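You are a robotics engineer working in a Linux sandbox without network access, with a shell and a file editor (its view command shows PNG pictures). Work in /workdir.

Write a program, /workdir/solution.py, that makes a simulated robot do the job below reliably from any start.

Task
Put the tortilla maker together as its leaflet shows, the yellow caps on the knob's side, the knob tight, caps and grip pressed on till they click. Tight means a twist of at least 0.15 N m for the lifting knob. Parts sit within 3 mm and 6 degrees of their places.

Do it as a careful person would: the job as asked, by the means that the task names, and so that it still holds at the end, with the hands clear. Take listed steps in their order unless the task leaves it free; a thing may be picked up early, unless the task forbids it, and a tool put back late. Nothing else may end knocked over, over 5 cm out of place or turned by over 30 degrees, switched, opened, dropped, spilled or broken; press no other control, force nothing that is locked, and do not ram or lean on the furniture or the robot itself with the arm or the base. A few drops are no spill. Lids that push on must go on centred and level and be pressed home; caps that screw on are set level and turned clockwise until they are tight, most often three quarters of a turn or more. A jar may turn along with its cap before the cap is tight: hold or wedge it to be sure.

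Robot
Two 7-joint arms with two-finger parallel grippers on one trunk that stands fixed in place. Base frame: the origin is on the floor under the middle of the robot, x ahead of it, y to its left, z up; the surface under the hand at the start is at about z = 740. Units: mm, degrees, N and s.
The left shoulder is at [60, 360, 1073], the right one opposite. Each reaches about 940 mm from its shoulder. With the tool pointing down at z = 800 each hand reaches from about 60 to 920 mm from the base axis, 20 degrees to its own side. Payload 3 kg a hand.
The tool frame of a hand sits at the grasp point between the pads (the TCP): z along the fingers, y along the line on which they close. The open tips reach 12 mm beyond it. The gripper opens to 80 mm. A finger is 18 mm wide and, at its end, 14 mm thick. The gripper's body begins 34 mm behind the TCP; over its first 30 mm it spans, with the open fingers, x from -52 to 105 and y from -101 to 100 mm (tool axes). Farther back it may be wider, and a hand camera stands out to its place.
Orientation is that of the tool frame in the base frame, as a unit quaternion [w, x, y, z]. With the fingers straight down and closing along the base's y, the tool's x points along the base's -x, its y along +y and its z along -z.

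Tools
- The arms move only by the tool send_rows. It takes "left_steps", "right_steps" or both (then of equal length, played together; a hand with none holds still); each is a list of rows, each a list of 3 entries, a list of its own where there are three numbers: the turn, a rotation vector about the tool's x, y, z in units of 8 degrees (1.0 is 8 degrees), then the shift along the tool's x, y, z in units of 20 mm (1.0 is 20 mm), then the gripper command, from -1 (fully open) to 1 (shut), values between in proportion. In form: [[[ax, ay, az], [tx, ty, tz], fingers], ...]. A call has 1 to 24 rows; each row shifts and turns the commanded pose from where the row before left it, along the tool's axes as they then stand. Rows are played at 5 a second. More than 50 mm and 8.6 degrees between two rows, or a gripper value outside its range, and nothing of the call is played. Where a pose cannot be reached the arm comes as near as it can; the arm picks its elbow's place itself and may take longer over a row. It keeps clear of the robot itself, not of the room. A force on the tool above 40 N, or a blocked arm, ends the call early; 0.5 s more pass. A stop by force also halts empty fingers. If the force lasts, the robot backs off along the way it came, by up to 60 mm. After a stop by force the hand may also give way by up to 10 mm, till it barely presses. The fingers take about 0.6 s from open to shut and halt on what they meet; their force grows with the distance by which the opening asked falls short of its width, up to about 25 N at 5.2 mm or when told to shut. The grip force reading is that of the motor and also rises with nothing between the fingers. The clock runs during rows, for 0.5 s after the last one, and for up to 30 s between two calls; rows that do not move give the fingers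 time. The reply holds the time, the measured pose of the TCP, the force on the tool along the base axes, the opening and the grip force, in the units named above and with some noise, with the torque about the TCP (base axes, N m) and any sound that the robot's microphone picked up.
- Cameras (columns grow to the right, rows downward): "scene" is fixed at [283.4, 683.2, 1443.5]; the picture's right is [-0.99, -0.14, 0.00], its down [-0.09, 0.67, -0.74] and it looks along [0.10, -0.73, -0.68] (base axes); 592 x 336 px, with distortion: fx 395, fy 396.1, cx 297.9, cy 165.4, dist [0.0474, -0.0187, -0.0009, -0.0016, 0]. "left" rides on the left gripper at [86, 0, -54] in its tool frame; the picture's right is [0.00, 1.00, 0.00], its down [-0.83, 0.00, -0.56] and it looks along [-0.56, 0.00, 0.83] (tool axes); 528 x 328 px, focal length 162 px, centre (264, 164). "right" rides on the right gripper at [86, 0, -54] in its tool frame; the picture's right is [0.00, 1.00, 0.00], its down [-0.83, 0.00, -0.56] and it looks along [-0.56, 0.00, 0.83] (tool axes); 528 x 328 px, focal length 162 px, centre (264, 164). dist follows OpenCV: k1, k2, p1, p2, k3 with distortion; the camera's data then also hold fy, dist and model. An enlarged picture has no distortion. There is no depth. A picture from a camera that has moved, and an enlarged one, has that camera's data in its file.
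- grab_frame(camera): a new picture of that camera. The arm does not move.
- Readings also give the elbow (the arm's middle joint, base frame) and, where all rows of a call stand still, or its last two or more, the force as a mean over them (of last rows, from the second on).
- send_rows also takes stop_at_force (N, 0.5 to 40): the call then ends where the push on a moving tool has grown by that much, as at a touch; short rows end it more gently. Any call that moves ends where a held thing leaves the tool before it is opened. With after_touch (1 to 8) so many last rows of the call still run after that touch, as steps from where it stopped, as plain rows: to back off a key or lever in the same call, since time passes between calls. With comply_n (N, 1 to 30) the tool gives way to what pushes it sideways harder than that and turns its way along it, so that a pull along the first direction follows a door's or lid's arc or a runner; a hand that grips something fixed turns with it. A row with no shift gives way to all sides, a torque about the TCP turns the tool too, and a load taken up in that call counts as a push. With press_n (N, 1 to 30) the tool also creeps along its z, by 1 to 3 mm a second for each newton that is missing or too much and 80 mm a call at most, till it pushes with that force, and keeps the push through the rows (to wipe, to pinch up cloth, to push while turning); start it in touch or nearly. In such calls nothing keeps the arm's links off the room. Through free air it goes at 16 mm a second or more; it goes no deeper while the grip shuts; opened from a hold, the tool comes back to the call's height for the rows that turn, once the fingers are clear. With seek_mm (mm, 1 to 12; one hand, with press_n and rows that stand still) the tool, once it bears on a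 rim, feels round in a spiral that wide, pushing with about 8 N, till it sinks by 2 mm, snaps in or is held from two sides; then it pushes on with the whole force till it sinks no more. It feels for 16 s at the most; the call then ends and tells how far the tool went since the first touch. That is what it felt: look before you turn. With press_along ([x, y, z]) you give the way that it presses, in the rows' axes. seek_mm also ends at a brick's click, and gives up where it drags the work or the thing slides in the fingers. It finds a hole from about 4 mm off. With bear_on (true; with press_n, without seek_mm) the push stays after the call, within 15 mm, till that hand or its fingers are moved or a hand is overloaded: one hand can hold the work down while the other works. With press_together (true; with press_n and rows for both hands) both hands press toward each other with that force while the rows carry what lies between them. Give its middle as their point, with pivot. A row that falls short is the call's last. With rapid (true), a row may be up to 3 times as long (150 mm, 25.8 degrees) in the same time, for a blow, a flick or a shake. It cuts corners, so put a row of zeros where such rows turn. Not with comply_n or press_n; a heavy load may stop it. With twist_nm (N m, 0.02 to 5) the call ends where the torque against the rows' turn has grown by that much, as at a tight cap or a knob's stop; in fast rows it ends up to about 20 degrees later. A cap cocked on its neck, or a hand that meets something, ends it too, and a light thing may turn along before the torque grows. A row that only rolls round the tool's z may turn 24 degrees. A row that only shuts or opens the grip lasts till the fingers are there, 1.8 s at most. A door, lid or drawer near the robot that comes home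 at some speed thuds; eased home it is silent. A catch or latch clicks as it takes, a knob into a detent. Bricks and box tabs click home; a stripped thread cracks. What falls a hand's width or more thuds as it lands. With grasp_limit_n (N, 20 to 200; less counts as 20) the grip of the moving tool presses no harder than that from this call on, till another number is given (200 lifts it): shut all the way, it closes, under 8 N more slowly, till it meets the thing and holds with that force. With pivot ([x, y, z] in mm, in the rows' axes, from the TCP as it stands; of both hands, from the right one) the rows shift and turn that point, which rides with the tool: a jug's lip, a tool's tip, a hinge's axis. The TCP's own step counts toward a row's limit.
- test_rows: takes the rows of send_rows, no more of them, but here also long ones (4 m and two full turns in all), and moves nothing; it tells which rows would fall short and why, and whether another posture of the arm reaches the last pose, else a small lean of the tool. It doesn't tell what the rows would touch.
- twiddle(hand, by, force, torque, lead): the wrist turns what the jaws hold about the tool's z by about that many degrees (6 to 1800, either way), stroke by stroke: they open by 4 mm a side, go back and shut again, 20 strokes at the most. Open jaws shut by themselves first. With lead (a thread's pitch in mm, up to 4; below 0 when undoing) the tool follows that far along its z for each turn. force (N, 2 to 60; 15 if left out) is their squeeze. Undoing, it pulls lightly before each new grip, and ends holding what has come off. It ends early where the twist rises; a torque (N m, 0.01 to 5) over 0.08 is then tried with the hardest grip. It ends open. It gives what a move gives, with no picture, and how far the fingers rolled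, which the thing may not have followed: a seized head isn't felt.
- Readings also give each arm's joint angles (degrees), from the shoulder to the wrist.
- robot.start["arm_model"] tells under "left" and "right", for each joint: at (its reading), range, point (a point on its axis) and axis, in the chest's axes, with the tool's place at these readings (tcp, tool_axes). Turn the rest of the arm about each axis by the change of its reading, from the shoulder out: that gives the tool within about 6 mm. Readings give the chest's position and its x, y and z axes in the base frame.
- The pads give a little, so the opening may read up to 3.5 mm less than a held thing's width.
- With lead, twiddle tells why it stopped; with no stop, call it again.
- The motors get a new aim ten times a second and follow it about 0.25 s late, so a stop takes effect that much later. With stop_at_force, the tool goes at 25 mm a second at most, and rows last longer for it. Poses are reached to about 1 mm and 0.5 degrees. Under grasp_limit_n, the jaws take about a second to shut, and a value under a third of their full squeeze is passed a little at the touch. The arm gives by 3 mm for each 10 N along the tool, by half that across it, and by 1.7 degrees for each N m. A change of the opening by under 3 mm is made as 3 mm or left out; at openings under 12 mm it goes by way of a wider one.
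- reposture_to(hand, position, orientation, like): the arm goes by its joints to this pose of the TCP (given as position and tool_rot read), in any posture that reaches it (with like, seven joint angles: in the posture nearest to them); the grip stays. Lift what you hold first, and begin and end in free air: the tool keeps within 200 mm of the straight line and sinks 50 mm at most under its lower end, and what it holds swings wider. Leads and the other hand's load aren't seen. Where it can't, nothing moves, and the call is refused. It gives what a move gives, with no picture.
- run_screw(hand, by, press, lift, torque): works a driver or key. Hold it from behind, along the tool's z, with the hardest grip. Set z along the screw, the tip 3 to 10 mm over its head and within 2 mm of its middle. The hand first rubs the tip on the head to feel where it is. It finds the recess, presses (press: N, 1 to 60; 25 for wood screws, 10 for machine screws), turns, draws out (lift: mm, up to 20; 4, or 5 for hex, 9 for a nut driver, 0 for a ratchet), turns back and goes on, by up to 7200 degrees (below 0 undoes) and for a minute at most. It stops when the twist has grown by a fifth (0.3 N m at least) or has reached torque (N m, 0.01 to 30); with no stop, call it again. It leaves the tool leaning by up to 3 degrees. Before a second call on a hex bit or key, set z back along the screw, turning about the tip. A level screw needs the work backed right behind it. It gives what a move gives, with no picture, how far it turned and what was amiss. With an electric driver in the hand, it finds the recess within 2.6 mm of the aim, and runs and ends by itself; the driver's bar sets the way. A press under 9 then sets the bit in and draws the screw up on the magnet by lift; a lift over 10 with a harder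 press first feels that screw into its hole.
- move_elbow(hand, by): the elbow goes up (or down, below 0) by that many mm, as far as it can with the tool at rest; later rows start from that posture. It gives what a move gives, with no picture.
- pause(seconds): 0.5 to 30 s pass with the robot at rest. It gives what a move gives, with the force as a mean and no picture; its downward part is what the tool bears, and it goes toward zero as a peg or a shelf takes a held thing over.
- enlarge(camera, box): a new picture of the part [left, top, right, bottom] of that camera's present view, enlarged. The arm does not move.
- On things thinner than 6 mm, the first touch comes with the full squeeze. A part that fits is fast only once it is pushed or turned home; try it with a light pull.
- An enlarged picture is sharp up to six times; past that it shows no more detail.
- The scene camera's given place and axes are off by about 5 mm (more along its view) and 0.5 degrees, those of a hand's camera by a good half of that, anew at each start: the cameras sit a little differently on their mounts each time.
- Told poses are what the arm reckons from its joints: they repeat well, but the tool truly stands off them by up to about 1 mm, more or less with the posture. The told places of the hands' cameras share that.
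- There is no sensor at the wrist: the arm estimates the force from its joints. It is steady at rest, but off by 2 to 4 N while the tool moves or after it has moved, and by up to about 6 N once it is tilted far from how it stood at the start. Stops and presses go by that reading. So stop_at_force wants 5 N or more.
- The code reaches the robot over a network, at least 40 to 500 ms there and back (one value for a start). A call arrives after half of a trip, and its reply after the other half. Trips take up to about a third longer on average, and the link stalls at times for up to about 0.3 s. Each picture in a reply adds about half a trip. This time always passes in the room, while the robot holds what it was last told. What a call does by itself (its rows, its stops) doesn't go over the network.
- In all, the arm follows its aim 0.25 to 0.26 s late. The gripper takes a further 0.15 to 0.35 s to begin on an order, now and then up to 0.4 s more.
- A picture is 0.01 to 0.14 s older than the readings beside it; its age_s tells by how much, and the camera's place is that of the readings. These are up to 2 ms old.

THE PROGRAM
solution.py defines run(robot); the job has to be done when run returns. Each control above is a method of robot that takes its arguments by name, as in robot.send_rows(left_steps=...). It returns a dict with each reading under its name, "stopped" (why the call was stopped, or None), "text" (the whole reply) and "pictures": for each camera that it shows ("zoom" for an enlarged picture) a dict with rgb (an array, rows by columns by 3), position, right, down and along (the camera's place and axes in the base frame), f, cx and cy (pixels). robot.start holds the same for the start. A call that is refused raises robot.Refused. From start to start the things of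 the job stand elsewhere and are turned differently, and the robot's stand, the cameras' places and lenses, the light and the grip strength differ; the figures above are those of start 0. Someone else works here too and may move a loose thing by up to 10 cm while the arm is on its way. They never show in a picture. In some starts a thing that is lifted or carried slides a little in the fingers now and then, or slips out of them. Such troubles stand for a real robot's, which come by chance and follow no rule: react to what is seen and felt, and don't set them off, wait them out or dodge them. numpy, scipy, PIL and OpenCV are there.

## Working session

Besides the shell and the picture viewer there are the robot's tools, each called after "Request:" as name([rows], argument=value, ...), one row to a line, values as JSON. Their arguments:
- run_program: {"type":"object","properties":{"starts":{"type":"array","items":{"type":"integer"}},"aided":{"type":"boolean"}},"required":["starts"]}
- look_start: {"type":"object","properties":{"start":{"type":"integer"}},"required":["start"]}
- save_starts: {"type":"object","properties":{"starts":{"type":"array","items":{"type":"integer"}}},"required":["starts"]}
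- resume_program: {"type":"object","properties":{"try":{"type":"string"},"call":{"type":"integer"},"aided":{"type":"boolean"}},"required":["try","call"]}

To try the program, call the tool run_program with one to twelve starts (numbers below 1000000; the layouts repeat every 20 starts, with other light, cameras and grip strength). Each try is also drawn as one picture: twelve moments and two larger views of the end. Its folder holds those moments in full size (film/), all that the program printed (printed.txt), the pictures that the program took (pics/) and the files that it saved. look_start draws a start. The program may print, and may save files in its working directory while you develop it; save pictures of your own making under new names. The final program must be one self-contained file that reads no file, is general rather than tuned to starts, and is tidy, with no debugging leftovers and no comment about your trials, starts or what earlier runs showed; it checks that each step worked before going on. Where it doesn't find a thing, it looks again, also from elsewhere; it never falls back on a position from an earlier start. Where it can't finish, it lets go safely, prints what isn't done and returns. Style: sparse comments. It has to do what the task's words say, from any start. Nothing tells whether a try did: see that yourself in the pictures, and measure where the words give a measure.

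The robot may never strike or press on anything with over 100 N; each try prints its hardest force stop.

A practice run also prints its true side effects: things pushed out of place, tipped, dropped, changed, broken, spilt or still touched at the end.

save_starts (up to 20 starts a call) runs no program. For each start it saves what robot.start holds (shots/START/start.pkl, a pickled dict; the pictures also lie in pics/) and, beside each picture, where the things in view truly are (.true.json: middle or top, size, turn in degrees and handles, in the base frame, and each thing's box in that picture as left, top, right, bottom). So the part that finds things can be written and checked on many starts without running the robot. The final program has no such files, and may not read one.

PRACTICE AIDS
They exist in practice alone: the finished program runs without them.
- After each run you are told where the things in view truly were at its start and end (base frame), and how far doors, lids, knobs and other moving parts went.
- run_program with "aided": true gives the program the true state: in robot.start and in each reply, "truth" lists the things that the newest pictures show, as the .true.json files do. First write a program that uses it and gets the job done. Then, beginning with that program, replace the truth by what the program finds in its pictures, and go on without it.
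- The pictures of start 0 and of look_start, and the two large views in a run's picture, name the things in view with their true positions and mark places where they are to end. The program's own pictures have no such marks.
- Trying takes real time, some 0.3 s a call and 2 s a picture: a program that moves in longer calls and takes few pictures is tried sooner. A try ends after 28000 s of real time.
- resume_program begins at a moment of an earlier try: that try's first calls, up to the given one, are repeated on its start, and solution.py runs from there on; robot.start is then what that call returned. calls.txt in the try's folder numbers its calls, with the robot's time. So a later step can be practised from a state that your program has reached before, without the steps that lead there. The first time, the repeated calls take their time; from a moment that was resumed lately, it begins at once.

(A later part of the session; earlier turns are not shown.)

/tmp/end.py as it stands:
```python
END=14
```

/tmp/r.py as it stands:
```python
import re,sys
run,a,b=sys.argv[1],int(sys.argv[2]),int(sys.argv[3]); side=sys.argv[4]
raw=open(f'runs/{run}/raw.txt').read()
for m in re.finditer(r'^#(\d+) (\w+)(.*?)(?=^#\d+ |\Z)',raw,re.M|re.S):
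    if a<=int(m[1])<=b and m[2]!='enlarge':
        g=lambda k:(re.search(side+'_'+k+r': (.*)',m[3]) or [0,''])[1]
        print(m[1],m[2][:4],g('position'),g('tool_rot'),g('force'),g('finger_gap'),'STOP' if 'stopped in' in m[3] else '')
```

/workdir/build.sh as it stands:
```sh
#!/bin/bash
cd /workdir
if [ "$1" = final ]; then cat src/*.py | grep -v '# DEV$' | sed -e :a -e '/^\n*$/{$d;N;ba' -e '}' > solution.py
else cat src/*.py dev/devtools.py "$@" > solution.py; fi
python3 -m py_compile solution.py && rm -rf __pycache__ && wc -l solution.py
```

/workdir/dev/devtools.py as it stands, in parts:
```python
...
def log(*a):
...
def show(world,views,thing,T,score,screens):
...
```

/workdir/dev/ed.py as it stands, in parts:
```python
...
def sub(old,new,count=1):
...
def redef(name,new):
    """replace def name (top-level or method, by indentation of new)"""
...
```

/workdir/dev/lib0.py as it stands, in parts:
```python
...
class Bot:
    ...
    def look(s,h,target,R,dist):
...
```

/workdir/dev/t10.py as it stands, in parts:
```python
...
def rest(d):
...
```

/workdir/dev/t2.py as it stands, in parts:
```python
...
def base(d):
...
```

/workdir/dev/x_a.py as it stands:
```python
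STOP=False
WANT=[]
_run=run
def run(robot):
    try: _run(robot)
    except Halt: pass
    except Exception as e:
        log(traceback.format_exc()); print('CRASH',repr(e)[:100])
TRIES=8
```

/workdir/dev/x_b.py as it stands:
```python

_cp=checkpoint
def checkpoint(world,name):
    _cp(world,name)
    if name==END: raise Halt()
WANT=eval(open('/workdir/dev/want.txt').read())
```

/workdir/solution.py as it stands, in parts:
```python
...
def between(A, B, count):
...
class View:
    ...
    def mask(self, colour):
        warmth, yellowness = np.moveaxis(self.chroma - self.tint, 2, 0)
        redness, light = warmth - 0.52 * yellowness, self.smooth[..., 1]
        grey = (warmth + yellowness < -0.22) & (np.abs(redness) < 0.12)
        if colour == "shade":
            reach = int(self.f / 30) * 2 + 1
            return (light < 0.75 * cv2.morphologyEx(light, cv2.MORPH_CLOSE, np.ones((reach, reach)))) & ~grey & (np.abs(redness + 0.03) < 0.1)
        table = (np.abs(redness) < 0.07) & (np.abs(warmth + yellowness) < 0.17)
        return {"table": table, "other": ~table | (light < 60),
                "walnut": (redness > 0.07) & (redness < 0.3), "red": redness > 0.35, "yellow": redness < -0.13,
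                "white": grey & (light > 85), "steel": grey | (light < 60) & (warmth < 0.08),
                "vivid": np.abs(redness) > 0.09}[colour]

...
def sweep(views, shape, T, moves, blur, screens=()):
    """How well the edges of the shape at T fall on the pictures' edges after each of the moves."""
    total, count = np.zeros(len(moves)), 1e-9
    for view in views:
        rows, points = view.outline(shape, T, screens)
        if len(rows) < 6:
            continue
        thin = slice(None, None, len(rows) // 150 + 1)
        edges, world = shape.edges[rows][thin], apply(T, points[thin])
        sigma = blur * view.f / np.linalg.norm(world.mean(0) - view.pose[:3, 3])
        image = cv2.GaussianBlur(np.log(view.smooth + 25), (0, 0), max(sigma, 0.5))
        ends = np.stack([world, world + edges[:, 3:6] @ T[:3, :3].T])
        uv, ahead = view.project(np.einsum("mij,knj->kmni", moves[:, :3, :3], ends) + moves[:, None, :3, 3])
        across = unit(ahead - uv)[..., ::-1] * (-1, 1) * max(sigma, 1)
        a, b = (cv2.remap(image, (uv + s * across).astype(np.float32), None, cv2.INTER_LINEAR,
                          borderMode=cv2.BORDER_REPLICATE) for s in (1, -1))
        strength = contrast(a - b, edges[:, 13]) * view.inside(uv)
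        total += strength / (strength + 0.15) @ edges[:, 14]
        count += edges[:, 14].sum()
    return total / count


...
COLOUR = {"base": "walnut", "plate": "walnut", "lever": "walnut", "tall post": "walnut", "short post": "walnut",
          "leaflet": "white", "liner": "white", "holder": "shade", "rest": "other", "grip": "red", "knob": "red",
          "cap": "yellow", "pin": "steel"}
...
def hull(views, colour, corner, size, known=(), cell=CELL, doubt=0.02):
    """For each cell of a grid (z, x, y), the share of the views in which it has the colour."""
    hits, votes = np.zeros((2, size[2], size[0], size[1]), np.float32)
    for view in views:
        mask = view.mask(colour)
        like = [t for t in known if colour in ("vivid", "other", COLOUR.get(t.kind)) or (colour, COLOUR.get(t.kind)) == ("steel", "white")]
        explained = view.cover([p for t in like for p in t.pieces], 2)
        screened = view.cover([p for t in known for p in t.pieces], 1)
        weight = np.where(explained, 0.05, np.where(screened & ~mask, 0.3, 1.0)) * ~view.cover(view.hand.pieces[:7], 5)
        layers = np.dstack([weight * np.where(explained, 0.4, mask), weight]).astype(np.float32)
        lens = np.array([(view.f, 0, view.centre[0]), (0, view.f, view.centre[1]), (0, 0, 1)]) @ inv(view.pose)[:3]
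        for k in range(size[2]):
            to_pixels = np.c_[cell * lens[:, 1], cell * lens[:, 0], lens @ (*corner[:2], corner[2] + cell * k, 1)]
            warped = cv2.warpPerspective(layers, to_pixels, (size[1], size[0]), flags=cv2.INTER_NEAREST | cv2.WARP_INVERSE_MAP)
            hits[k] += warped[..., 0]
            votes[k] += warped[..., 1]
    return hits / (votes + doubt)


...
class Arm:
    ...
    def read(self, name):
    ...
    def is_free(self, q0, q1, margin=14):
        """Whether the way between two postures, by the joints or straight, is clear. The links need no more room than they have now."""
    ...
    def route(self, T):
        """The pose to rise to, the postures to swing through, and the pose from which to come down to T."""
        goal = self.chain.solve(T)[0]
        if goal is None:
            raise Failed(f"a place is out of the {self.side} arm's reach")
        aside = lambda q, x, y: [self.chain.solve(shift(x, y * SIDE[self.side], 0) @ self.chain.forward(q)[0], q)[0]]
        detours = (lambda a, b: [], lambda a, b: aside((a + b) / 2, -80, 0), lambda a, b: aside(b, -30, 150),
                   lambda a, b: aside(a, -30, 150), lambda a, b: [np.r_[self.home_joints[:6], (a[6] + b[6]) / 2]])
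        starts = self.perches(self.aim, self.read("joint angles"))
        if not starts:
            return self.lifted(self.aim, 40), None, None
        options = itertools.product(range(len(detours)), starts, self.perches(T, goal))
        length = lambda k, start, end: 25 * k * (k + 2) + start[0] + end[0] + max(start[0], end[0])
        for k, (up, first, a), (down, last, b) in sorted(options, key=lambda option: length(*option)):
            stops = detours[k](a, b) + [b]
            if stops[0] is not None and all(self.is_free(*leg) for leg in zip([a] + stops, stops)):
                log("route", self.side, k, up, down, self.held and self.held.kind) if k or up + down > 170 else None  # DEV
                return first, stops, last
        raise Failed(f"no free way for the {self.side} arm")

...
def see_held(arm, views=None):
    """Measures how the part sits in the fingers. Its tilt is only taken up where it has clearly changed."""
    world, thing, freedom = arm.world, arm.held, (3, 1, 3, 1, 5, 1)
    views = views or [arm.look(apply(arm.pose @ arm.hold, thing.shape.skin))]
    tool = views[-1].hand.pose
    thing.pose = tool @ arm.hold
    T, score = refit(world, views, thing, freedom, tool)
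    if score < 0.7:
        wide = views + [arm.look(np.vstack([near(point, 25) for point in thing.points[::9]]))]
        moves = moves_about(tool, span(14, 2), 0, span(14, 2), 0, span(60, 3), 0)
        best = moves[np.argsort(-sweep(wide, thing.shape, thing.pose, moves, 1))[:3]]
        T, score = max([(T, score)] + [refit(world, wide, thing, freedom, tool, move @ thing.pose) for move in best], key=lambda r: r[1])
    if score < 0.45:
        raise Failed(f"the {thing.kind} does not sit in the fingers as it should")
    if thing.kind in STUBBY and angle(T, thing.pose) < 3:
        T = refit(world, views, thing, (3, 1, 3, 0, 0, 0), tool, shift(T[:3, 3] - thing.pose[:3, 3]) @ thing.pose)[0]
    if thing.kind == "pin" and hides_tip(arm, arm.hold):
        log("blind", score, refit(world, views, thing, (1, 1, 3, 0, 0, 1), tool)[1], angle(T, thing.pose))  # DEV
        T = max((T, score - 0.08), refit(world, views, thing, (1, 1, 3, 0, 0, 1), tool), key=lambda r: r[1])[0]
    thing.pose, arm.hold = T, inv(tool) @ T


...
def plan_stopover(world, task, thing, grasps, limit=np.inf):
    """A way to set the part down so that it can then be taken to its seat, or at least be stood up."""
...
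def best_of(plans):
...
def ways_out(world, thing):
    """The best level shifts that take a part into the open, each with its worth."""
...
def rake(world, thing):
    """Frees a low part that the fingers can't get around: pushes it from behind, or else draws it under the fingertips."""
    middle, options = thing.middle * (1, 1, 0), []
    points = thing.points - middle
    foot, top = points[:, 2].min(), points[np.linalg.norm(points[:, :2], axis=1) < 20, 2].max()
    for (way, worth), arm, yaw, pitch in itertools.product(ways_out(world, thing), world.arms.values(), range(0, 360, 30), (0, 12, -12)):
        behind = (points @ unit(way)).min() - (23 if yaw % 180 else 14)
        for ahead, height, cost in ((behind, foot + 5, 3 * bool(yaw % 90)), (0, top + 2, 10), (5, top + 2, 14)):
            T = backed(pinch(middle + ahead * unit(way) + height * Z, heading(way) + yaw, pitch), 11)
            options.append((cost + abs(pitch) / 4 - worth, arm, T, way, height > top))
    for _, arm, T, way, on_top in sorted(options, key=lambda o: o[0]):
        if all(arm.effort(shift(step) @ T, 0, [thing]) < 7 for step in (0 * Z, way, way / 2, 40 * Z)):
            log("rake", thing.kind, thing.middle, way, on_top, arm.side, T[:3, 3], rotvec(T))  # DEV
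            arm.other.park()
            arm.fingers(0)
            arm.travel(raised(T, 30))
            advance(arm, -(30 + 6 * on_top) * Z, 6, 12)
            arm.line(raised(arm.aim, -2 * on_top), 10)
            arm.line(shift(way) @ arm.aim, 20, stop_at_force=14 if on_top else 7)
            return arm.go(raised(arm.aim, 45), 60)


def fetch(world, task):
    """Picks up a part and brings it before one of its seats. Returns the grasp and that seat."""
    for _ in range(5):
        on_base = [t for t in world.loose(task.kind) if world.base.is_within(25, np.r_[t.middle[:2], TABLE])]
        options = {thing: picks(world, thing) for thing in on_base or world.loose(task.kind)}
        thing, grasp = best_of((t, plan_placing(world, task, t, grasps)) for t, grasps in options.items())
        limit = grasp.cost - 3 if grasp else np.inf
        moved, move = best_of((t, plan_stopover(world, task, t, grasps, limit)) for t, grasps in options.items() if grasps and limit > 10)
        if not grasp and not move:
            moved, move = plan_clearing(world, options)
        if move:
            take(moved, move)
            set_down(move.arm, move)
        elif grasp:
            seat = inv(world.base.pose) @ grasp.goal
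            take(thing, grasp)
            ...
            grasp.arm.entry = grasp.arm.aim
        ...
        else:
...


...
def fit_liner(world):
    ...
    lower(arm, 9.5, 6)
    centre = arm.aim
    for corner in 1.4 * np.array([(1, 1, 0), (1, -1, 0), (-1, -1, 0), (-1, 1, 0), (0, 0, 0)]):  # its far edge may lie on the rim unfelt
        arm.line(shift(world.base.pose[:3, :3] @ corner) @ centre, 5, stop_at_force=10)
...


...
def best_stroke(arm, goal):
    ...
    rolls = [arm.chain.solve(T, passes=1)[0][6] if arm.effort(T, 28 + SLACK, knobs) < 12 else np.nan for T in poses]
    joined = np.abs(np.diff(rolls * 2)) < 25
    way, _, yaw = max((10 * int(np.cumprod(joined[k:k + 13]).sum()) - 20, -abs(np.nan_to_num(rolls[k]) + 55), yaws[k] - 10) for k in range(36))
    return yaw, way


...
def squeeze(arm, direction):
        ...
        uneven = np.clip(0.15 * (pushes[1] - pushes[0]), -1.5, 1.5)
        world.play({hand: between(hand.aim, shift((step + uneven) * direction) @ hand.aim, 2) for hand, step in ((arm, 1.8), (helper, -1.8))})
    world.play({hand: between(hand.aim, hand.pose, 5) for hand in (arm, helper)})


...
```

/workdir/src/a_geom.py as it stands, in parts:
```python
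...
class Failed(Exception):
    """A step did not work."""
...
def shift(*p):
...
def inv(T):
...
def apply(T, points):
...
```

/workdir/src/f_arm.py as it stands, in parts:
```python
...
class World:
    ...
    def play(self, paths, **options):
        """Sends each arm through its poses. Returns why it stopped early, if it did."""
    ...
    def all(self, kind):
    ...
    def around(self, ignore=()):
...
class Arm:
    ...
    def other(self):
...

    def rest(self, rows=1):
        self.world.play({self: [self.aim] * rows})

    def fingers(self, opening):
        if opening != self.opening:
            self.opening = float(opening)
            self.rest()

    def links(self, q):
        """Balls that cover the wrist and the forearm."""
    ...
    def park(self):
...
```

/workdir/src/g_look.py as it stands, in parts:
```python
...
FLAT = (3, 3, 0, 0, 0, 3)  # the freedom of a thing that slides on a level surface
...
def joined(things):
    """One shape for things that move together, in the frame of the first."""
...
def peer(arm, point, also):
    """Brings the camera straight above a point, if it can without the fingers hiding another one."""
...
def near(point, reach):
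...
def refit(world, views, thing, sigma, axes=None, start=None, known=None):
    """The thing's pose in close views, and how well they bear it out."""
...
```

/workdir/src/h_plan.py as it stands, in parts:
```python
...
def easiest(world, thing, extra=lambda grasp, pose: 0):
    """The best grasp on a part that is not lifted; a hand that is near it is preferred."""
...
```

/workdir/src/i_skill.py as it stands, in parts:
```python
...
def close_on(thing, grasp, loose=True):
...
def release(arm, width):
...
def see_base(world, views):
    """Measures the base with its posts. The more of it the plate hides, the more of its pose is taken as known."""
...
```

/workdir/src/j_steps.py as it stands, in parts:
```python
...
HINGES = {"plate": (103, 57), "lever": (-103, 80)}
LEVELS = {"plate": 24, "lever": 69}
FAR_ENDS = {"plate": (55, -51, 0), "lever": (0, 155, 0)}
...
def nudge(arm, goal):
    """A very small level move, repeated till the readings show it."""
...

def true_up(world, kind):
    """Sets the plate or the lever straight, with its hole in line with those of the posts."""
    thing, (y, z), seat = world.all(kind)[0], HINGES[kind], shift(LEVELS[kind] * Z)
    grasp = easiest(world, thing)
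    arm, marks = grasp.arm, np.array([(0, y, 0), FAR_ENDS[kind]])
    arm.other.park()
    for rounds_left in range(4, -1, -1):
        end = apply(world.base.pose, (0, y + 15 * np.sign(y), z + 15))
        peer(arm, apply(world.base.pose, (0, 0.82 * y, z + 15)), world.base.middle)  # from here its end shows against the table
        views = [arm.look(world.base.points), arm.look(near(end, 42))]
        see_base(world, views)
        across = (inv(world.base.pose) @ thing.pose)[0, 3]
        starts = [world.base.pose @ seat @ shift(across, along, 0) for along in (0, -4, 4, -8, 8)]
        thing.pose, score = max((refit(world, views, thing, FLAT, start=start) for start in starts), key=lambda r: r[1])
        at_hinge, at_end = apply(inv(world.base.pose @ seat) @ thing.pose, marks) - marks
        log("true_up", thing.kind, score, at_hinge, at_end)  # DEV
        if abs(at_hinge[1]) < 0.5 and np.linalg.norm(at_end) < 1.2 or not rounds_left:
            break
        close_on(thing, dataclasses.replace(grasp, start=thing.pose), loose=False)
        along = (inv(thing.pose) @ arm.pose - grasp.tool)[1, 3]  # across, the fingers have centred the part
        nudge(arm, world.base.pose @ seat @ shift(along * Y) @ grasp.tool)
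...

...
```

```bash
cd /workdir && cat > /tmp/e.py <<'E'
from ed import *
sub('''def true_up(world, kind):''','''def see_hinge(arm, thing):
    """Measures how the plate or the lever lies between its posts, by its long edges and its end. Returns how well they show."""
    world, (y, z), gauge = arm.world, HINGES[thing.kind], joined([thing])
    edges = gauge.shape.edges
    gauge.shape.edges = edges[(np.abs(edges[:, 4]) > 0.9) | (edges[:, 1] / y > 1.1)]
    end, inward = apply(world.base.pose, [(0, y + way * np.sign(y), z + 15) for way in (15, -18)])
    peer(arm, inward, world.base.middle)  # from here the end shows against the table
    views = [arm.look(world.base.points), arm.look(near(end, 42))]
    see_base(world, views)
    across = (inv(world.base.pose) @ thing.pose)[0, 3]
    starts = [world.base.pose @ shift(across, along, LEVELS[thing.kind]) for along in (0, -4, 4, -8, 8)]
    thing.pose, score = max((refit(world, views, gauge, FLAT, start=T, known=world.around([thing])) for T in starts), key=lambda r: r[1])
    return score


def true_up(world, kind):''')
redef('true_up','''def true_up(world, kind):
    """Sets the plate or the lever straight, with its hole in line with those of the posts."""
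    thing, seat = world.all(kind)[0], shift(LEVELS[kind] * Z)
    grasp = easiest(world, thing)
    arm, marks = grasp.arm, np.array([HINGES[kind][0] * Y, FAR_ENDS[kind]])
    arm.other.park()
    for rounds_left in range(4, -1, -1):
        score = see_hinge(arm, thing)
        at_hinge, at_end = apply(inv(world.base.pose @ seat) @ thing.pose, marks) - marks
        log("true_up", thing.kind, score, at_hinge, at_end)  # DEV
        if abs(at_hinge[1]) < 0.5 and np.linalg.norm(at_end) < 1.2 or not rounds_left:
            break
        close_on(thing, dataclasses.replace(grasp, start=thing.pose), loose=False)
        along = (inv(thing.pose) @ arm.pose - grasp.tool)[1, 3]  # across, the fingers have centred the part
        nudge(arm, world.base.pose @ seat @ shift(along * Y) @ grasp.tool)
        release(arm, grasp.width)
        thing.pose = world.base.pose @ seat
    if score < 0.4 or np.linalg.norm([at_hinge, at_end], axis=1).max() > 2.8:
        raise Failed(f"the {kind} does not lie straight")
''')
E
PYTHONPATH=dev python3 /tmp/e.py; grep -v "head pan, tilt: \[-1.6, 56.5\]$" runs/044_start137/log.txt | sed -n '/CHECKPOINT 1$/,/CHECKPOINT 2$/p' | cut -c1-200; python3 /tmp/r.py 044_start137 128 152 right; sed -n '/CHECKPOINT 2$/,/CHECKPOINT 3$/p' runs/044_start129/log.txt | grep -v "^ " | cut -c1-200
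```

```text
[96 87s r241] CHECKPOINT 1
[96 87s r255] take liner right [ 537.41 -383.05  750.35] 3.88 [  0. 180.   0.]
[101 123s r276]    weak fit fit_0101_001_liner 0.61
[101 123s r276] inspect liner [(0.61, 147)] [-0.57 -0.54  0.  ] 0.01
[103 126s r278] advance [ -0.  -0. -25.] moved [  0.5  -0.2 -24.7] left 0.30 [ 0.7 -0.8  1.5] False
[104 128s r280] closed 29.70 34.2 [ 0.9 -1.1  3.4]
[112 138s r296] advance [-0.  -0.  -7.5] moved [ 0.   0.  -6.4] left 1.10 [-0.2  0.5  1.6] False
[115 142s r304] take liner right [ 544.05 -394.83  750.96] 2.59 [-127.28  127.28    0.  ]
[120 148s r311] inspect liner [(0.98, 208)] [-1.    0.08 -0.6 ] 0.06
[122 152s r313] advance [ -0.   0. -25.] moved [  0.4   0.  -24.8] left 0.20 [0.6 0.3 3.1] False
[123 154s r315] closed 7.00 34.1 [-0.2  0.   5.2]
[131 163s r335] align liner daim [  1.03   0.04 -15.59] 0.67 hold [ 0.42 94.52 16.86] base [396.98 -75.73 739.76] [  0.01  -0.05 -94.72]
[135 166s r340] align liner daim [-0.07  0.35 -0.23] 0.18 hold [ 0.36 94.51 16.89] base [396.78 -75.36 739.63] [  0.02  -0.03 -94.69]
[137 169s r343]   > send_rows head pan, tilt: [-1.6, 56.5] | stopped in row 6 (right hand): the force on the tool changed by as much as was asked;  now lies on 
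[137 169s r343] advance [-0.  -0.  -9.5] moved [-0.2  0.4 -5.5] left 4.00 [-1.6 -0.4  4. ] True
[139 171s r347]   > send_rows head pan, tilt: [-1.6, 56.5] | stopped in row 3 (right hand): the force on the tool changed by as much as was asked;  now lies on 
[139 171s r347] advance [-0. -0. -4.] moved [ 0.6 -0.9  0.1] left 4.10 [-1.4 -0.4  0.7] True
[141 173s r350] advance [-0.  -0.  -4.1] moved [-0.8 -0.6 -3.4] left 0.70 [ 0.8 -0.5  1.6] False
[147 180s r364]   > send_rows head pan, tilt: [-1.6, 56.5] | stopped in row 1 (right hand): the force on the tool passed its limit at 40 N (the readings are fro
[152 183s r368] check liner 0.99 [ 0.55 -0.48  0.22] [0.03 0.05 0.09]
[152 183s r368] CHECKPOINT 2
128 repo [388.7, -170.2, 801.1] [-0.004, 0.04, 0.999, 0.001] [0.1, -0.3, -1.0] 7.0 
129 send [389.1, -170.2, 801.7] [-0.004, 0.044, 0.999, 0.0] [0.5, 0.6, -0.3] 7.0 
132 send [390.3, -170.4, 786.0] [0.0, 0.04, 0.999, 0.003] [-0.1, -0.1, -0.7] 7.0 
133 send [390.3, -170.3, 786.1] [0.0, 0.04, 0.999, 0.003] [-0.1, -0.2, -0.9] 7.0 
136 send [390.3, -170.3, 786.1] [0.0, 0.04, 0.999, 0.003] [-0.1, -0.3, -0.9] 7.0 
137 send [390.1, -169.9, 780.6] [0.0, 0.04, 0.999, 0.003] [-1.6, -0.4, 4.0] 7.0 STOP
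138 send [390.1, -169.9, 780.6] [0.0, 0.04, 0.999, 0.003] [-0.9, 0.1, 1.8] 7.0 
139 send [390.7, -170.8, 780.7] [0.0, 0.04, 0.999, 0.003] [-1.4, -0.4, 0.7] 7.0 STOP
140 send [389.5, -169.2, 780.2] [0.0, 0.039, 0.999, 0.003] [0.3, -0.5, -0.2] 7.0 
141 send [388.7, -169.8, 776.8] [-0.002, 0.04, 0.999, 0.004] [0.8, -0.5, 1.6] 7.0 
142 send [390.0, -170.4, 776.8] [-0.002, 0.039, 0.999, 0.004] [-2.5, 1.7, 1.6] 7.0 
143 send [387.8, -170.5, 776.8] [-0.001, 0.04, 0.999, 0.004] [1.4, 0.9, 0.2] 7.0 
144 send [387.8, -168.6, 776.5] [-0.001, 0.041, 0.999, 0.003] [1.8, -2.7, 0.8] 7.0 
145 send [390.0, -168.3, 776.5] [-0.001, 0.039, 0.999, 0.004] [1.0, 0.1, 0.1] 7.0 
146 send [389.2, -169.3, 776.5] [-0.001, 0.04, 0.999, 0.004] [0.5, -0.2, 0.0] 7.0 
147 send [389.0, -168.9, 776.7] [0.0, 0.038, 0.999, 0.002] [0.3, 1.0, 0.4] 7.0 STOP
148 send [389.3, -169.3, 801.2] [0.0, 0.038, 0.999, 0.002] [1.4, 0.2, 1.7] 15.0 
149 send [389.0, -169.6, 825.8] [0.0, 0.038, 0.999, 0.002] [-0.3, 0.2, 1.1] 15.0 
150 send [389.0, -169.5, 825.7] [0.0, 0.038, 0.999, 0.002] [-0.4, 0.2, 1.3] 15.0 
[120 165s r418] CHECKPOINT 2
[120 165s r431] take short post right [ 590.06 -132.34  772.5 ] 1.95 [ 119.27 -119.27   15.7 ]
[125 181s r442]    weak fit fit_0125_010_short 0.34
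[125 181s r442] inspect short post [(0.95, 113), (0.34, 142)] [-0.16 -0.38  0.  ] 1.08
[127 184s r444] advance [ -3.99  -5.09 -24.15] moved [ -4.   -5.1 -24. ] left 0.14 [0.4 0.7 1.2] False
[128 186s r445] closed 20.00 30.9 [0.5 0.3 1.3]
[137 196s r473] align short post daim [ -0.55  -0.16 -16.53] 0.12 hold [-14.1   -0.02  55.11] base [ 750.36 -104.69  738.9 ] [ -0.02   0.1  -90.63]
[142 199s r481] align short post daim [ 0.21 -0.08  0.22] 0.10 hold [-14.12  -0.02  55.18] base [ 750.42 -104.82  739.21] [ -0.11   0.16 -90.63]
[144 203s r488]   > send_rows stopped in row 6 (right hand): the force on the tool changed by as much as was asked;  now lies on the row's line, as far along as
[144 203s r488] advance [ -0.  -0. -23.] moved [-0.4 -0.2 -5.5] left 17.50 [-1.2 -0.7 -0.5] True
[145 221s r538]   > send_rows the right tool went since the first touch: [-2.8, -0.9, -0.2]
[145 221s r538] press {'seek_mm': 2} moved [ -2.5  -0.8 -14.2] [ 6.6 -4.7  9.2] the right tool went since the first touch: [-2.8, -0.9, -0.2]
[148 225s r543] FAILED Failed('the right arm did not arrive (None)') 
[148 225s r543] CHECKPOINT f148
[201 274s r594] follow_base 0.84 1.62 0.18
[201 274s r595] CHECKPOINT 3
```

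```bash
cd /workdir && cat > /tmp/e.py <<'E'
from ed import *
sub('''    def rest(self, rows=1):
        self.world.play({self: [self.aim] * rows})
''','''    def rest(self):
        return self.world.play({self: [self.aim]})
''')
sub('''            self.opening = float(opening)
            self.rest()
''','''            self.opening = float(opening)
            if self.rest():  # a stop halts the fingers too
                self.rest()
''')
E
PYTHONPATH=dev python3 /tmp/e.py; grep -n "rest([0-9r]" src/*.py; echo "[('044_start146',4)]" > dev/want.txt; echo "END=99" > /tmp/end.py; ./build.sh dev/x_a.py dev/x_b.py /tmp/end.py
```

```text
2387 solution.py
```

Request:
resume_program(try="044_start146", call=164)

```text
start 146: the program ran to its end; ended at 1411 s after 818 calls; force stops 0; side effects: none; picture: runs/045_start146/film.png
truly, at the start (base frame, mm): tortilla maker base middle [509.0, -61.0, 752.0], turned 89.0 degrees; press liner middle [643.0, -316.0, 751.0], turned -93.0 degrees; short press post middle [429.0, 328.0, 773.0], turned -139.0 degrees; short press post middle [500.0, 248.0, 755.0], turned 94.0 degrees; tall press post middle [374.0, 133.0, 785.0], turned -174.0 degrees; tall press post middle [630.0, 349.0, 785.0], turned -38.0 degrees; pressing plate middle [621.0, 139.0, 762.0], turned -101.0 degrees; press lever middle [608.0, 281.0, 751.0], turned -86.0 degrees; hinge pin middle [410.0, -298.0, 755.0], turned -3.0 degrees; hinge pin middle [450.0, -300.0, 755.0], turned -3.0 degrees; lifting knob middle [721.0, -453.0, 754.0], turned 81.0 degrees; pin cap middle [404.0, -388.0, 755.0], turned -3.0 degrees; pin cap middle [444.0, -390.0, 755.0], turned -3.0 degrees; lever grip middle [489.0, -341.0, 759.0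], turned -3.0 degrees; pin rest middle [450.0, -339.0, 747.0], turned -93.0 degrees; tortilla maker leaflet middle [859.0, -3.0, 873.0], turned -90.0 degrees
truly, at the end (base frame, mm): tortilla maker base middle [509.0, -61.0, 752.0], turned 89.0 degrees; press liner middle [509.0, -47.0, 771.0], turned 89.0 degrees; short press post middle [406.0, -33.0, 781.0], turned -91.0 degrees; short press post middle [405.0, -85.0, 781.0], turned -91.0 degrees; tall press post middle [612.0, -36.0, 793.0], turned -91.0 degrees; tall press post middle [611.0, -88.0, 793.0], turned -91.0 degrees; pressing plate middle [493.0, -61.0, 786.0], turned 89.0 degrees; press lever middle [493.0, -60.0, 820.0], turned 89.0 degrees; hinge pin middle [612.0, -65.0, 820.0], turned 179.0 degrees; hinge pin middle [406.0, -62.0, 796.0], turned -1.0 degrees; lifting knob middle [560.0, -7.0, 798.0], turned -3.0 degrees; pin cap middle [612.0, -16.0, 820.0], turned 179.0 degrees; pin cap middle [407.0, -13.0, 796.0], turned 179.0 degrees; lever grip middle [354.0, -58.0, 820.0], turned 89.0 degrees
```

```bash
cd /workdir && grep -h "heard" runs/04[1-5]_*/raw.txt | sort | uniq -c; for r in runs/04[45]_*; do grep -h " twist " $r/log.txt | cut -c1-110| tail -2; done; grep -h "true_up\|FAILED" runs/045_start146/log.txt | cut -c1-110; ./build.sh final; python3 -m pyflakes solution.py 2>&1 | head; awk 'length>140' solution.py | wc -l; grep -n "#" solution.py | grep -v "# ------" | cut -c1-200
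```

```text
     94 heard: snap
      1 heard: thud
[569 713s r1314] twist 6.11 6.24 [-0.06  0.17  0.35] 0.32 0.04
[576 816s r1471] twist 6.11 6.19 [0.02 0.19 0.38] 0.53 0.01
[637 894s r1511] twist 6.11 6.35 [0.06 0.18 0.36] 0.37 0.06
[674 843s r1506] twist 6.11 6.50 [0.08 0.12 0.3 ] 0.28 -0.08
[589 712s r1366] twist 6.42 6.14 [0.04 0.19 0.2 ] 0.28 -0.09
[532 765s r1314] twist 5.81 6.14 [0.02 0.01 0.22] 0.25 -0.11
[584 911s r1483] twist 6.11 6.61 [-0.07  0.19  0.29] 0.40 0.01
[606 760s r1338] twist 4.89 6.02 [0.12 0.15 0.13] 0.06 0.11
[651 810s r1442] twist 6.11 6.02 [0.03 0.15 0.19] 0.34 0.11
[551 896s r1412] twist 5.19 6.10 [-0.04 -0.06  0.24] 0.08 0.03
[589 951s r1523] twist 6.11 6.10 [-0.05  0.13  0.33] 0.42 0.03
[617 857s r1445] twist 6.11 6.28 [ 0.09 -0.01  0.22] 0.27 0.14
[533 670s r1271] twist 6.11 6.38 [-0.02  0.18  0.15] 0.23 0.02
[610 851s r883] twist 6.11 6.58 [0.07 0.18 0.08] 0.36 0.01
[369 531s r383] true_up plate 0.91 [-0.1  -1.79 -0.  ] [ 0.26 -1.66  0.  ]
[384 549s r405] true_up plate 0.97 [-0.34 -0.6   0.  ] [ 0.49 -0.3   0.  ]
[397 566s r420] true_up plate 0.95 [0.42 0.46 0.  ] [0.63 0.53 0.  ]
[622 863s r898] true_up plate 0.93 [ 2.46 -0.4   0.  ] [-0.63 -1.46  0.  ]
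[639 886s r929] true_up plate 0.99 [0.91 0.58 0.  ] [0.73 0.51 0.  ]
[652 903s r952] true_up plate 0.98 [-0.22 -0.06  0.  ] [-0.48 -0.15  0.  ]
[689 950s r1008] true_up lever 0.99 [-0.09 -1.75  0.  ] [ 0.56 -1.75  0.  ]
[705 973s r1038] true_up lever 0.95 [-0.11  0.21  0.  ] [0.62 0.21 0.  ]
[946 1358s r1697] true_up lever 1.00 [1.21 1.11 0.  ] [-0.47  1.1   0.  ]
[963 1383s r1732] true_up lever 0.95 [0.49 0.92 0.  ] [0.11 0.92 0.  ]
[979 1405s r1763] true_up lever 0.96 [ 0.98 -0.15  0.  ] [ 0.37 -0.15  0.  ]
2246 solution.py
python3.13: No module named pyflakes
3
105:        self.edges = np.zeros((0, 15))  # point, tangent, two face normals, radius, dark side, weight
233:# The base's frame: x toward the notch and the knob, y toward the short posts, z up from the table.
397:        self.tint = None  # the table's colour to this camera
594:SPURS = {"lever": (0, 137, 11), "plate": (0, 105, 32), "liner": (86, 0, 2)}  # what tells a part's ends apart
883:        self.heights = [TABLE]  # of the base's underside, as measured so far
884:        self.sways = itertools.cycle((0, 30, -25))  # each survey looks from other places
886:        self.misses = []  # the arms and poses of grasps that came to nothing
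1008:            if self.rest():  # a stop halts the fingers too
1199:FLAT = (3, 3, 0, 0, 0, 3)  # the freedom of a thing that slides on a level surface
1381:# Where each part is pinched: the points, best first, the yaws of the hand with the part's width there, and the pitches.
1394:# Further yaws, which only do for moving a part to a better place.
1396:SLACK = 8  # how much wider than a part the fingers open around it
1402:    tool: np.ndarray  # in the part's frame
1406:    start: np.ndarray = None  # the part's pose when it is taken
1415:    entry: np.ndarray  # from the seat to where the part is clear of it
1416:    joint: tuple = None  # the point of the part that the camera should see
1417:    extra: object = None  # a further cost of a grasp at its goal
1418:    filter: object = None  # whether a grasp will do at its goal
1784:PUSH_FITS = {"cap": (18, 11.5), "grip": (60, 24)}  # length, and how far it goes over its mate
1794:    for corner in 1.4 * np.array([(1, 1, 0), (1, -1, 0), (-1, -1, 0), (-1, 1, 0), (0, 0, 0)]):  # its far edge may lie on the rim unfelt
1852:    peer(arm, inward, world.base.middle)  # from here the end shows against the table
1873:        along = (inv(thing.pose) @ arm.pose - grasp.tool)[1, 3]  # across, the fingers have centred the part
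1890:    for x in (0, 1.8, -1.8, 3.4, -3.4):  # a bar that lands on a post tips the plate in the fingers, unfelt
1943:    if out < -45:  # farther in, it is let go to find its own line
```

```bash
cd /workdir && cat > dev/lint.py <<'E'
import ast,builtins,symtable,re
src=open('solution.py').read(); tree=ast.parse(src)
top=symtable.symtable(src,'s','exec'); defined={s.get_name() for s in top.get_symbols() if s.is_assigned() or s.is_imported() or s.is_namespace()}
def walk(t,path):
    frees={n for c in t.get_children() for n in allfree(c)}
    for s in t.get_symbols():
        n=s.get_name()
        if s.is_global() and s.is_referenced() and n not in defined and not hasattr(builtins,n): print('undefined',path,n)
        if t.get_type()==symtable.SymbolTableType.FUNCTION and s.is_local() and not s.is_referenced() and n not in frees and n not in('_','self','.0'): print('unused local',path,n)
    for c in t.get_children(): walk(c,path+'.'+c.get_name())
def allfree(t): return {s.get_name() for s in t.get_symbols() if s.is_free()}|{n for c in t.get_children() for n in allfree(c)}
walk(top,'')
names=defined|{n.name for n in ast.walk(tree) if isinstance(n,ast.FunctionDef)}
for n in sorted(names):
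    if len(re.findall(r'\b'+n+r'\b',src))<2: print('unused',n)
for w in ('open(','pickle','truth','DEV','log(','print('):
    for i,l in enumerate(src.split('\n')):
        if w in l: print(w,i+1,l.strip()[:110])
E
python3 dev/lint.py; awk 'length>135 {print FILENAME": "FNR": "length}' solution.py
```

```text
unused local .between twist
unused local .between way
unused local .Shape.block spacing
unused local .Shape.placed back
unused local .misses T
unused local .gather key
unused local .guesses corner
unused local .sharpest points
unused local .screens_for thing
unused local .credit body
unused local .World.play first
unused local .World.all kind
unused local .World.around ignore
unused local .World.around held
unused local .World.clearance reach
unused local .Arm.route up
unused local .Arm.route down
unused local .Arm.route.lambda a
unused local .Arm.route.lambda b
unused local .Arm.route.lambda a
unused local .Arm.route.lambda b
unused local .Arm.fit_mount reach
unused local .Arm.fit_mount.lambda v
unused local .above arm
unused local .above point
unused local .above height
unused local .survey sway
unused local .forget_moved views
unused local .forget_moved centre
unused local .same_poses level
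unused local .lambda grasp
unused local .lambda pose
unused local .free_spots y0
unused local .inspect start
unused local .inspect freedom
unused local .ways_out frees
unused local .fit_post y
unused local .see_hinge z
unused local .see_hinge across
unused local .fit_pin.lambda goal
unused local .best_stroke goal
unused local .best_stroke knobs
unused local .squeeze uneven
log( 421 return -np.diff(np.log(self.smooth + 3), axis=2)
log( 487 image = cv2.GaussianBlur(np.log(view.smooth + 25), (0, 0), max(sigma, 0.5))
print( 2241 print(f"Stopped, because {error}. Not done: {', '.join(step[0] for step in todo)}.")
print( 2246 print(f"The hands are not clear yet: {error}.")
solution.py: 429: 142
solution.py: 606: 139
solution.py: 1052: 136
solution.py: 1369: 137
solution.py: 1734: 137
solution.py: 1757: 138
solution.py: 1794: 136
solution.py: 1857: 137
solution.py: 1981: 143
solution.py: 2085: 142
```

```bash
cd /workdir && for n in 429 606 1052 1369 1734 1757 1794 1857 1981 2085; do sed -n ${n}p solution.py; done; cat > /tmp/e.py <<'E'
from ed import *
sub('''for k, (up, first, a), (down, last, b) in''','''for k, (_, first, a), (_, last, b) in''')
sub('''                log("route", self.side, k, up, down, self.held and self.held.kind) if k or up + down > 170 else None  # DEV
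''','')
sub('''            return (light < 0.75 * cv2.morphologyEx(light, cv2.MORPH_CLOSE, np.ones((reach, reach)))) & ~grey & (np.abs(redness + 0.03) < 0.1)
''','''            surroundings = cv2.morphologyEx(light, cv2.MORPH_CLOSE, np.ones((reach, reach)))
            return (light < 0.75 * surroundings) & ~grey & (np.abs(redness + 0.03) < 0.1)
''')
sub('''    for view in views:
        mask = view.mask(colour)
        like = [t for t in known if colour in ("vivid", "other", COLOUR.get(t.kind)) or (colour, COLOUR.get(t.kind)) == ("steel", "white")]
''','''    like = [t for t in known
            if colour in ("vivid", "other", COLOUR.get(t.kind)) or (colour, COLOUR.get(t.kind)) == ("steel", "white")]
    for view in views:
        mask = view.mask(colour)
''')
sub('''        T, score = max([(T, score)] + [refit(world, wide, thing, freedom, tool, move @ thing.pose) for move in best], key=lambda r: r[1])
''','''        others = [refit(world, wide, thing, freedom, tool, move @ thing.pose) for move in best]
        T, score = max([(T, score)] + others, key=lambda r: r[1])
''')
sub('''    for (way, worth), arm, yaw, pitch in itertools.product(ways_out(world, thing), world.arms.values(), range(0, 360, 30), (0, 12, -12)):
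''','''    ways = ways_out(world, thing)
    for (way, worth), arm, yaw, pitch in itertools.product(ways, world.arms.values(), range(0, 360, 30), (0, 12, -12)):
''')
sub('''        moved, move = best_of((t, plan_stopover(world, task, t, grasps, limit)) for t, grasps in options.items() if grasps and limit > 10)
''','''        moved, move = best_of((t, plan_stopover(world, task, t, grasps, limit))
                              for t, grasps in options.items() if grasps and limit > 10)
''')
sub('''    centre = arm.aim
    for corner in 1.4 * np.array([(1, 1, 0), (1, -1, 0), (-1, -1, 0), (-1, 1, 0), (0, 0, 0)]):  # its''','''    centre, square = arm.aim, 1.4 * np.array([(1, 1, 0), (1, -1, 0), (-1, -1, 0), (-1, 1, 0), (0, 0, 0)])
    for corner in square:  # its''')
sub('''    thing.pose, score = max((refit(world, views, gauge, FLAT, start=T, known=world.around([thing])) for T in starts), key=lambda r: r[1])
''','''    fits = [refit(world, views, gauge, FLAT, start=start, known=world.around([thing])) for start in starts]
    thing.pose, score = max(fits, key=lambda r: r[1])
''')
sub('''    joined = np.abs(np.diff(rolls * 2)) < 25
    way, _, yaw = max((10 * int(np.cumprod(joined[k:k + 13]).sum()) - 20, -abs(np.nan_to_num(rolls[k]) + 55), yaws[k] - 10) for k in range(36))
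''','''    unbroken = np.abs(np.diff(rolls * 2)) < 25
    ways = [10 * int(np.cumprod(unbroken[k:k + 13]).sum()) - 20 for k in range(len(yaws))]
    way, _, yaw = max((way, -abs(np.nan_to_num(roll) + 55), yaw - 10) for way, roll, yaw in zip(ways, rolls, yaws))
''')
sub('''        world.play({hand: between(hand.aim, shift((step + uneven) * direction) @ hand.aim, 2) for hand, step in ((arm, 1.8), (helper, -1.8))})
''','''        steps = {arm: uneven + 1.8, helper: uneven - 1.8}
        world.play({hand: between(hand.aim, shift(step * direction) @ hand.aim, 2) for hand, step in steps.items()})
''')
E
PYTHONPATH=dev python3 /tmp/e.py; ./build.sh final; python3 dev/lint.py | grep -v "unused local"; cp solution.py dev/final_v1.py; cat > dev/score.py <<'E'
import re,sys,numpy as np
G={'press liner':[(14,0,771)],'short press post':[(26,103,781),(-26,103,781)],'tall press post':[(26,-103,793),(-26,-103,793)],'pressing plate':[(0,15.5,786)],'press lever':[(0,15.5,820)],'hinge pin':[(-2.5,103,797),(-2.5,-103,820)],'lifting knob':[(55,-51,798)],'pin cap':[(46.5,103,797),(46.5,-103,820)],'lever grip':[(0,155,820)]}
E
ls runs/045_start146 | grep -v "fit_\|cp_"
```

```text
            return (light < 0.75 * cv2.morphologyEx(light, cv2.MORPH_CLOSE, np.ones((reach, reach)))) & ~grey & (np.abs(redness + 0.03) < 0.1)
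        like = [t for t in known if colour in ("vivid", "other", COLOUR.get(t.kind)) or (colour, COLOUR.get(t.kind)) == ("steel", "white")]
        """Whether the way between two postures, by the joints or straight, is clear. The links need no more room than they have now."""
        T, score = max([(T, score)] + [refit(world, wide, thing, freedom, tool, move @ thing.pose) for move in best], key=lambda r: r[1])
    for (way, worth), arm, yaw, pitch in itertools.product(ways_out(world, thing), world.arms.values(), range(0, 360, 30), (0, 12, -12)):
        moved, move = best_of((t, plan_stopover(world, task, t, grasps, limit)) for t, grasps in options.items() if grasps and limit > 10)
    for corner in 1.4 * np.array([(1, 1, 0), (1, -1, 0), (-1, -1, 0), (-1, 1, 0), (0, 0, 0)]):  # its far edge may lie on the rim unfelt
    thing.pose, score = max((refit(world, views, gauge, FLAT, start=T, known=world.around([thing])) for T in starts), key=lambda r: r[1])
    way, _, yaw = max((10 * int(np.cumprod(joined[k:k + 13]).sum()) - 20, -abs(np.nan_to_num(rolls[k]) + 55), yaws[k] - 10) for k in range(36))
        world.play({hand: between(hand.aim, shift((step + uneven) * direction) @ hand.aim, 2) for hand, step in ((arm, 1.8), (helper, -1.8))})
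2254 solution.py
log( 421 return -np.diff(np.log(self.smooth + 3), axis=2)
log( 488 image = cv2.GaussianBlur(np.log(view.smooth + 25), (0, 0), max(sigma, 0.5))
print( 2249 print(f"Stopped, because {error}. Not done: {', '.join(step[0] for step in todo)}.")
print( 2254 print(f"The hands are not clear yet: {error}.")
calls.txt
film
film.png
log.txt
pics
printed.txt
raw.txt
solution.py
```

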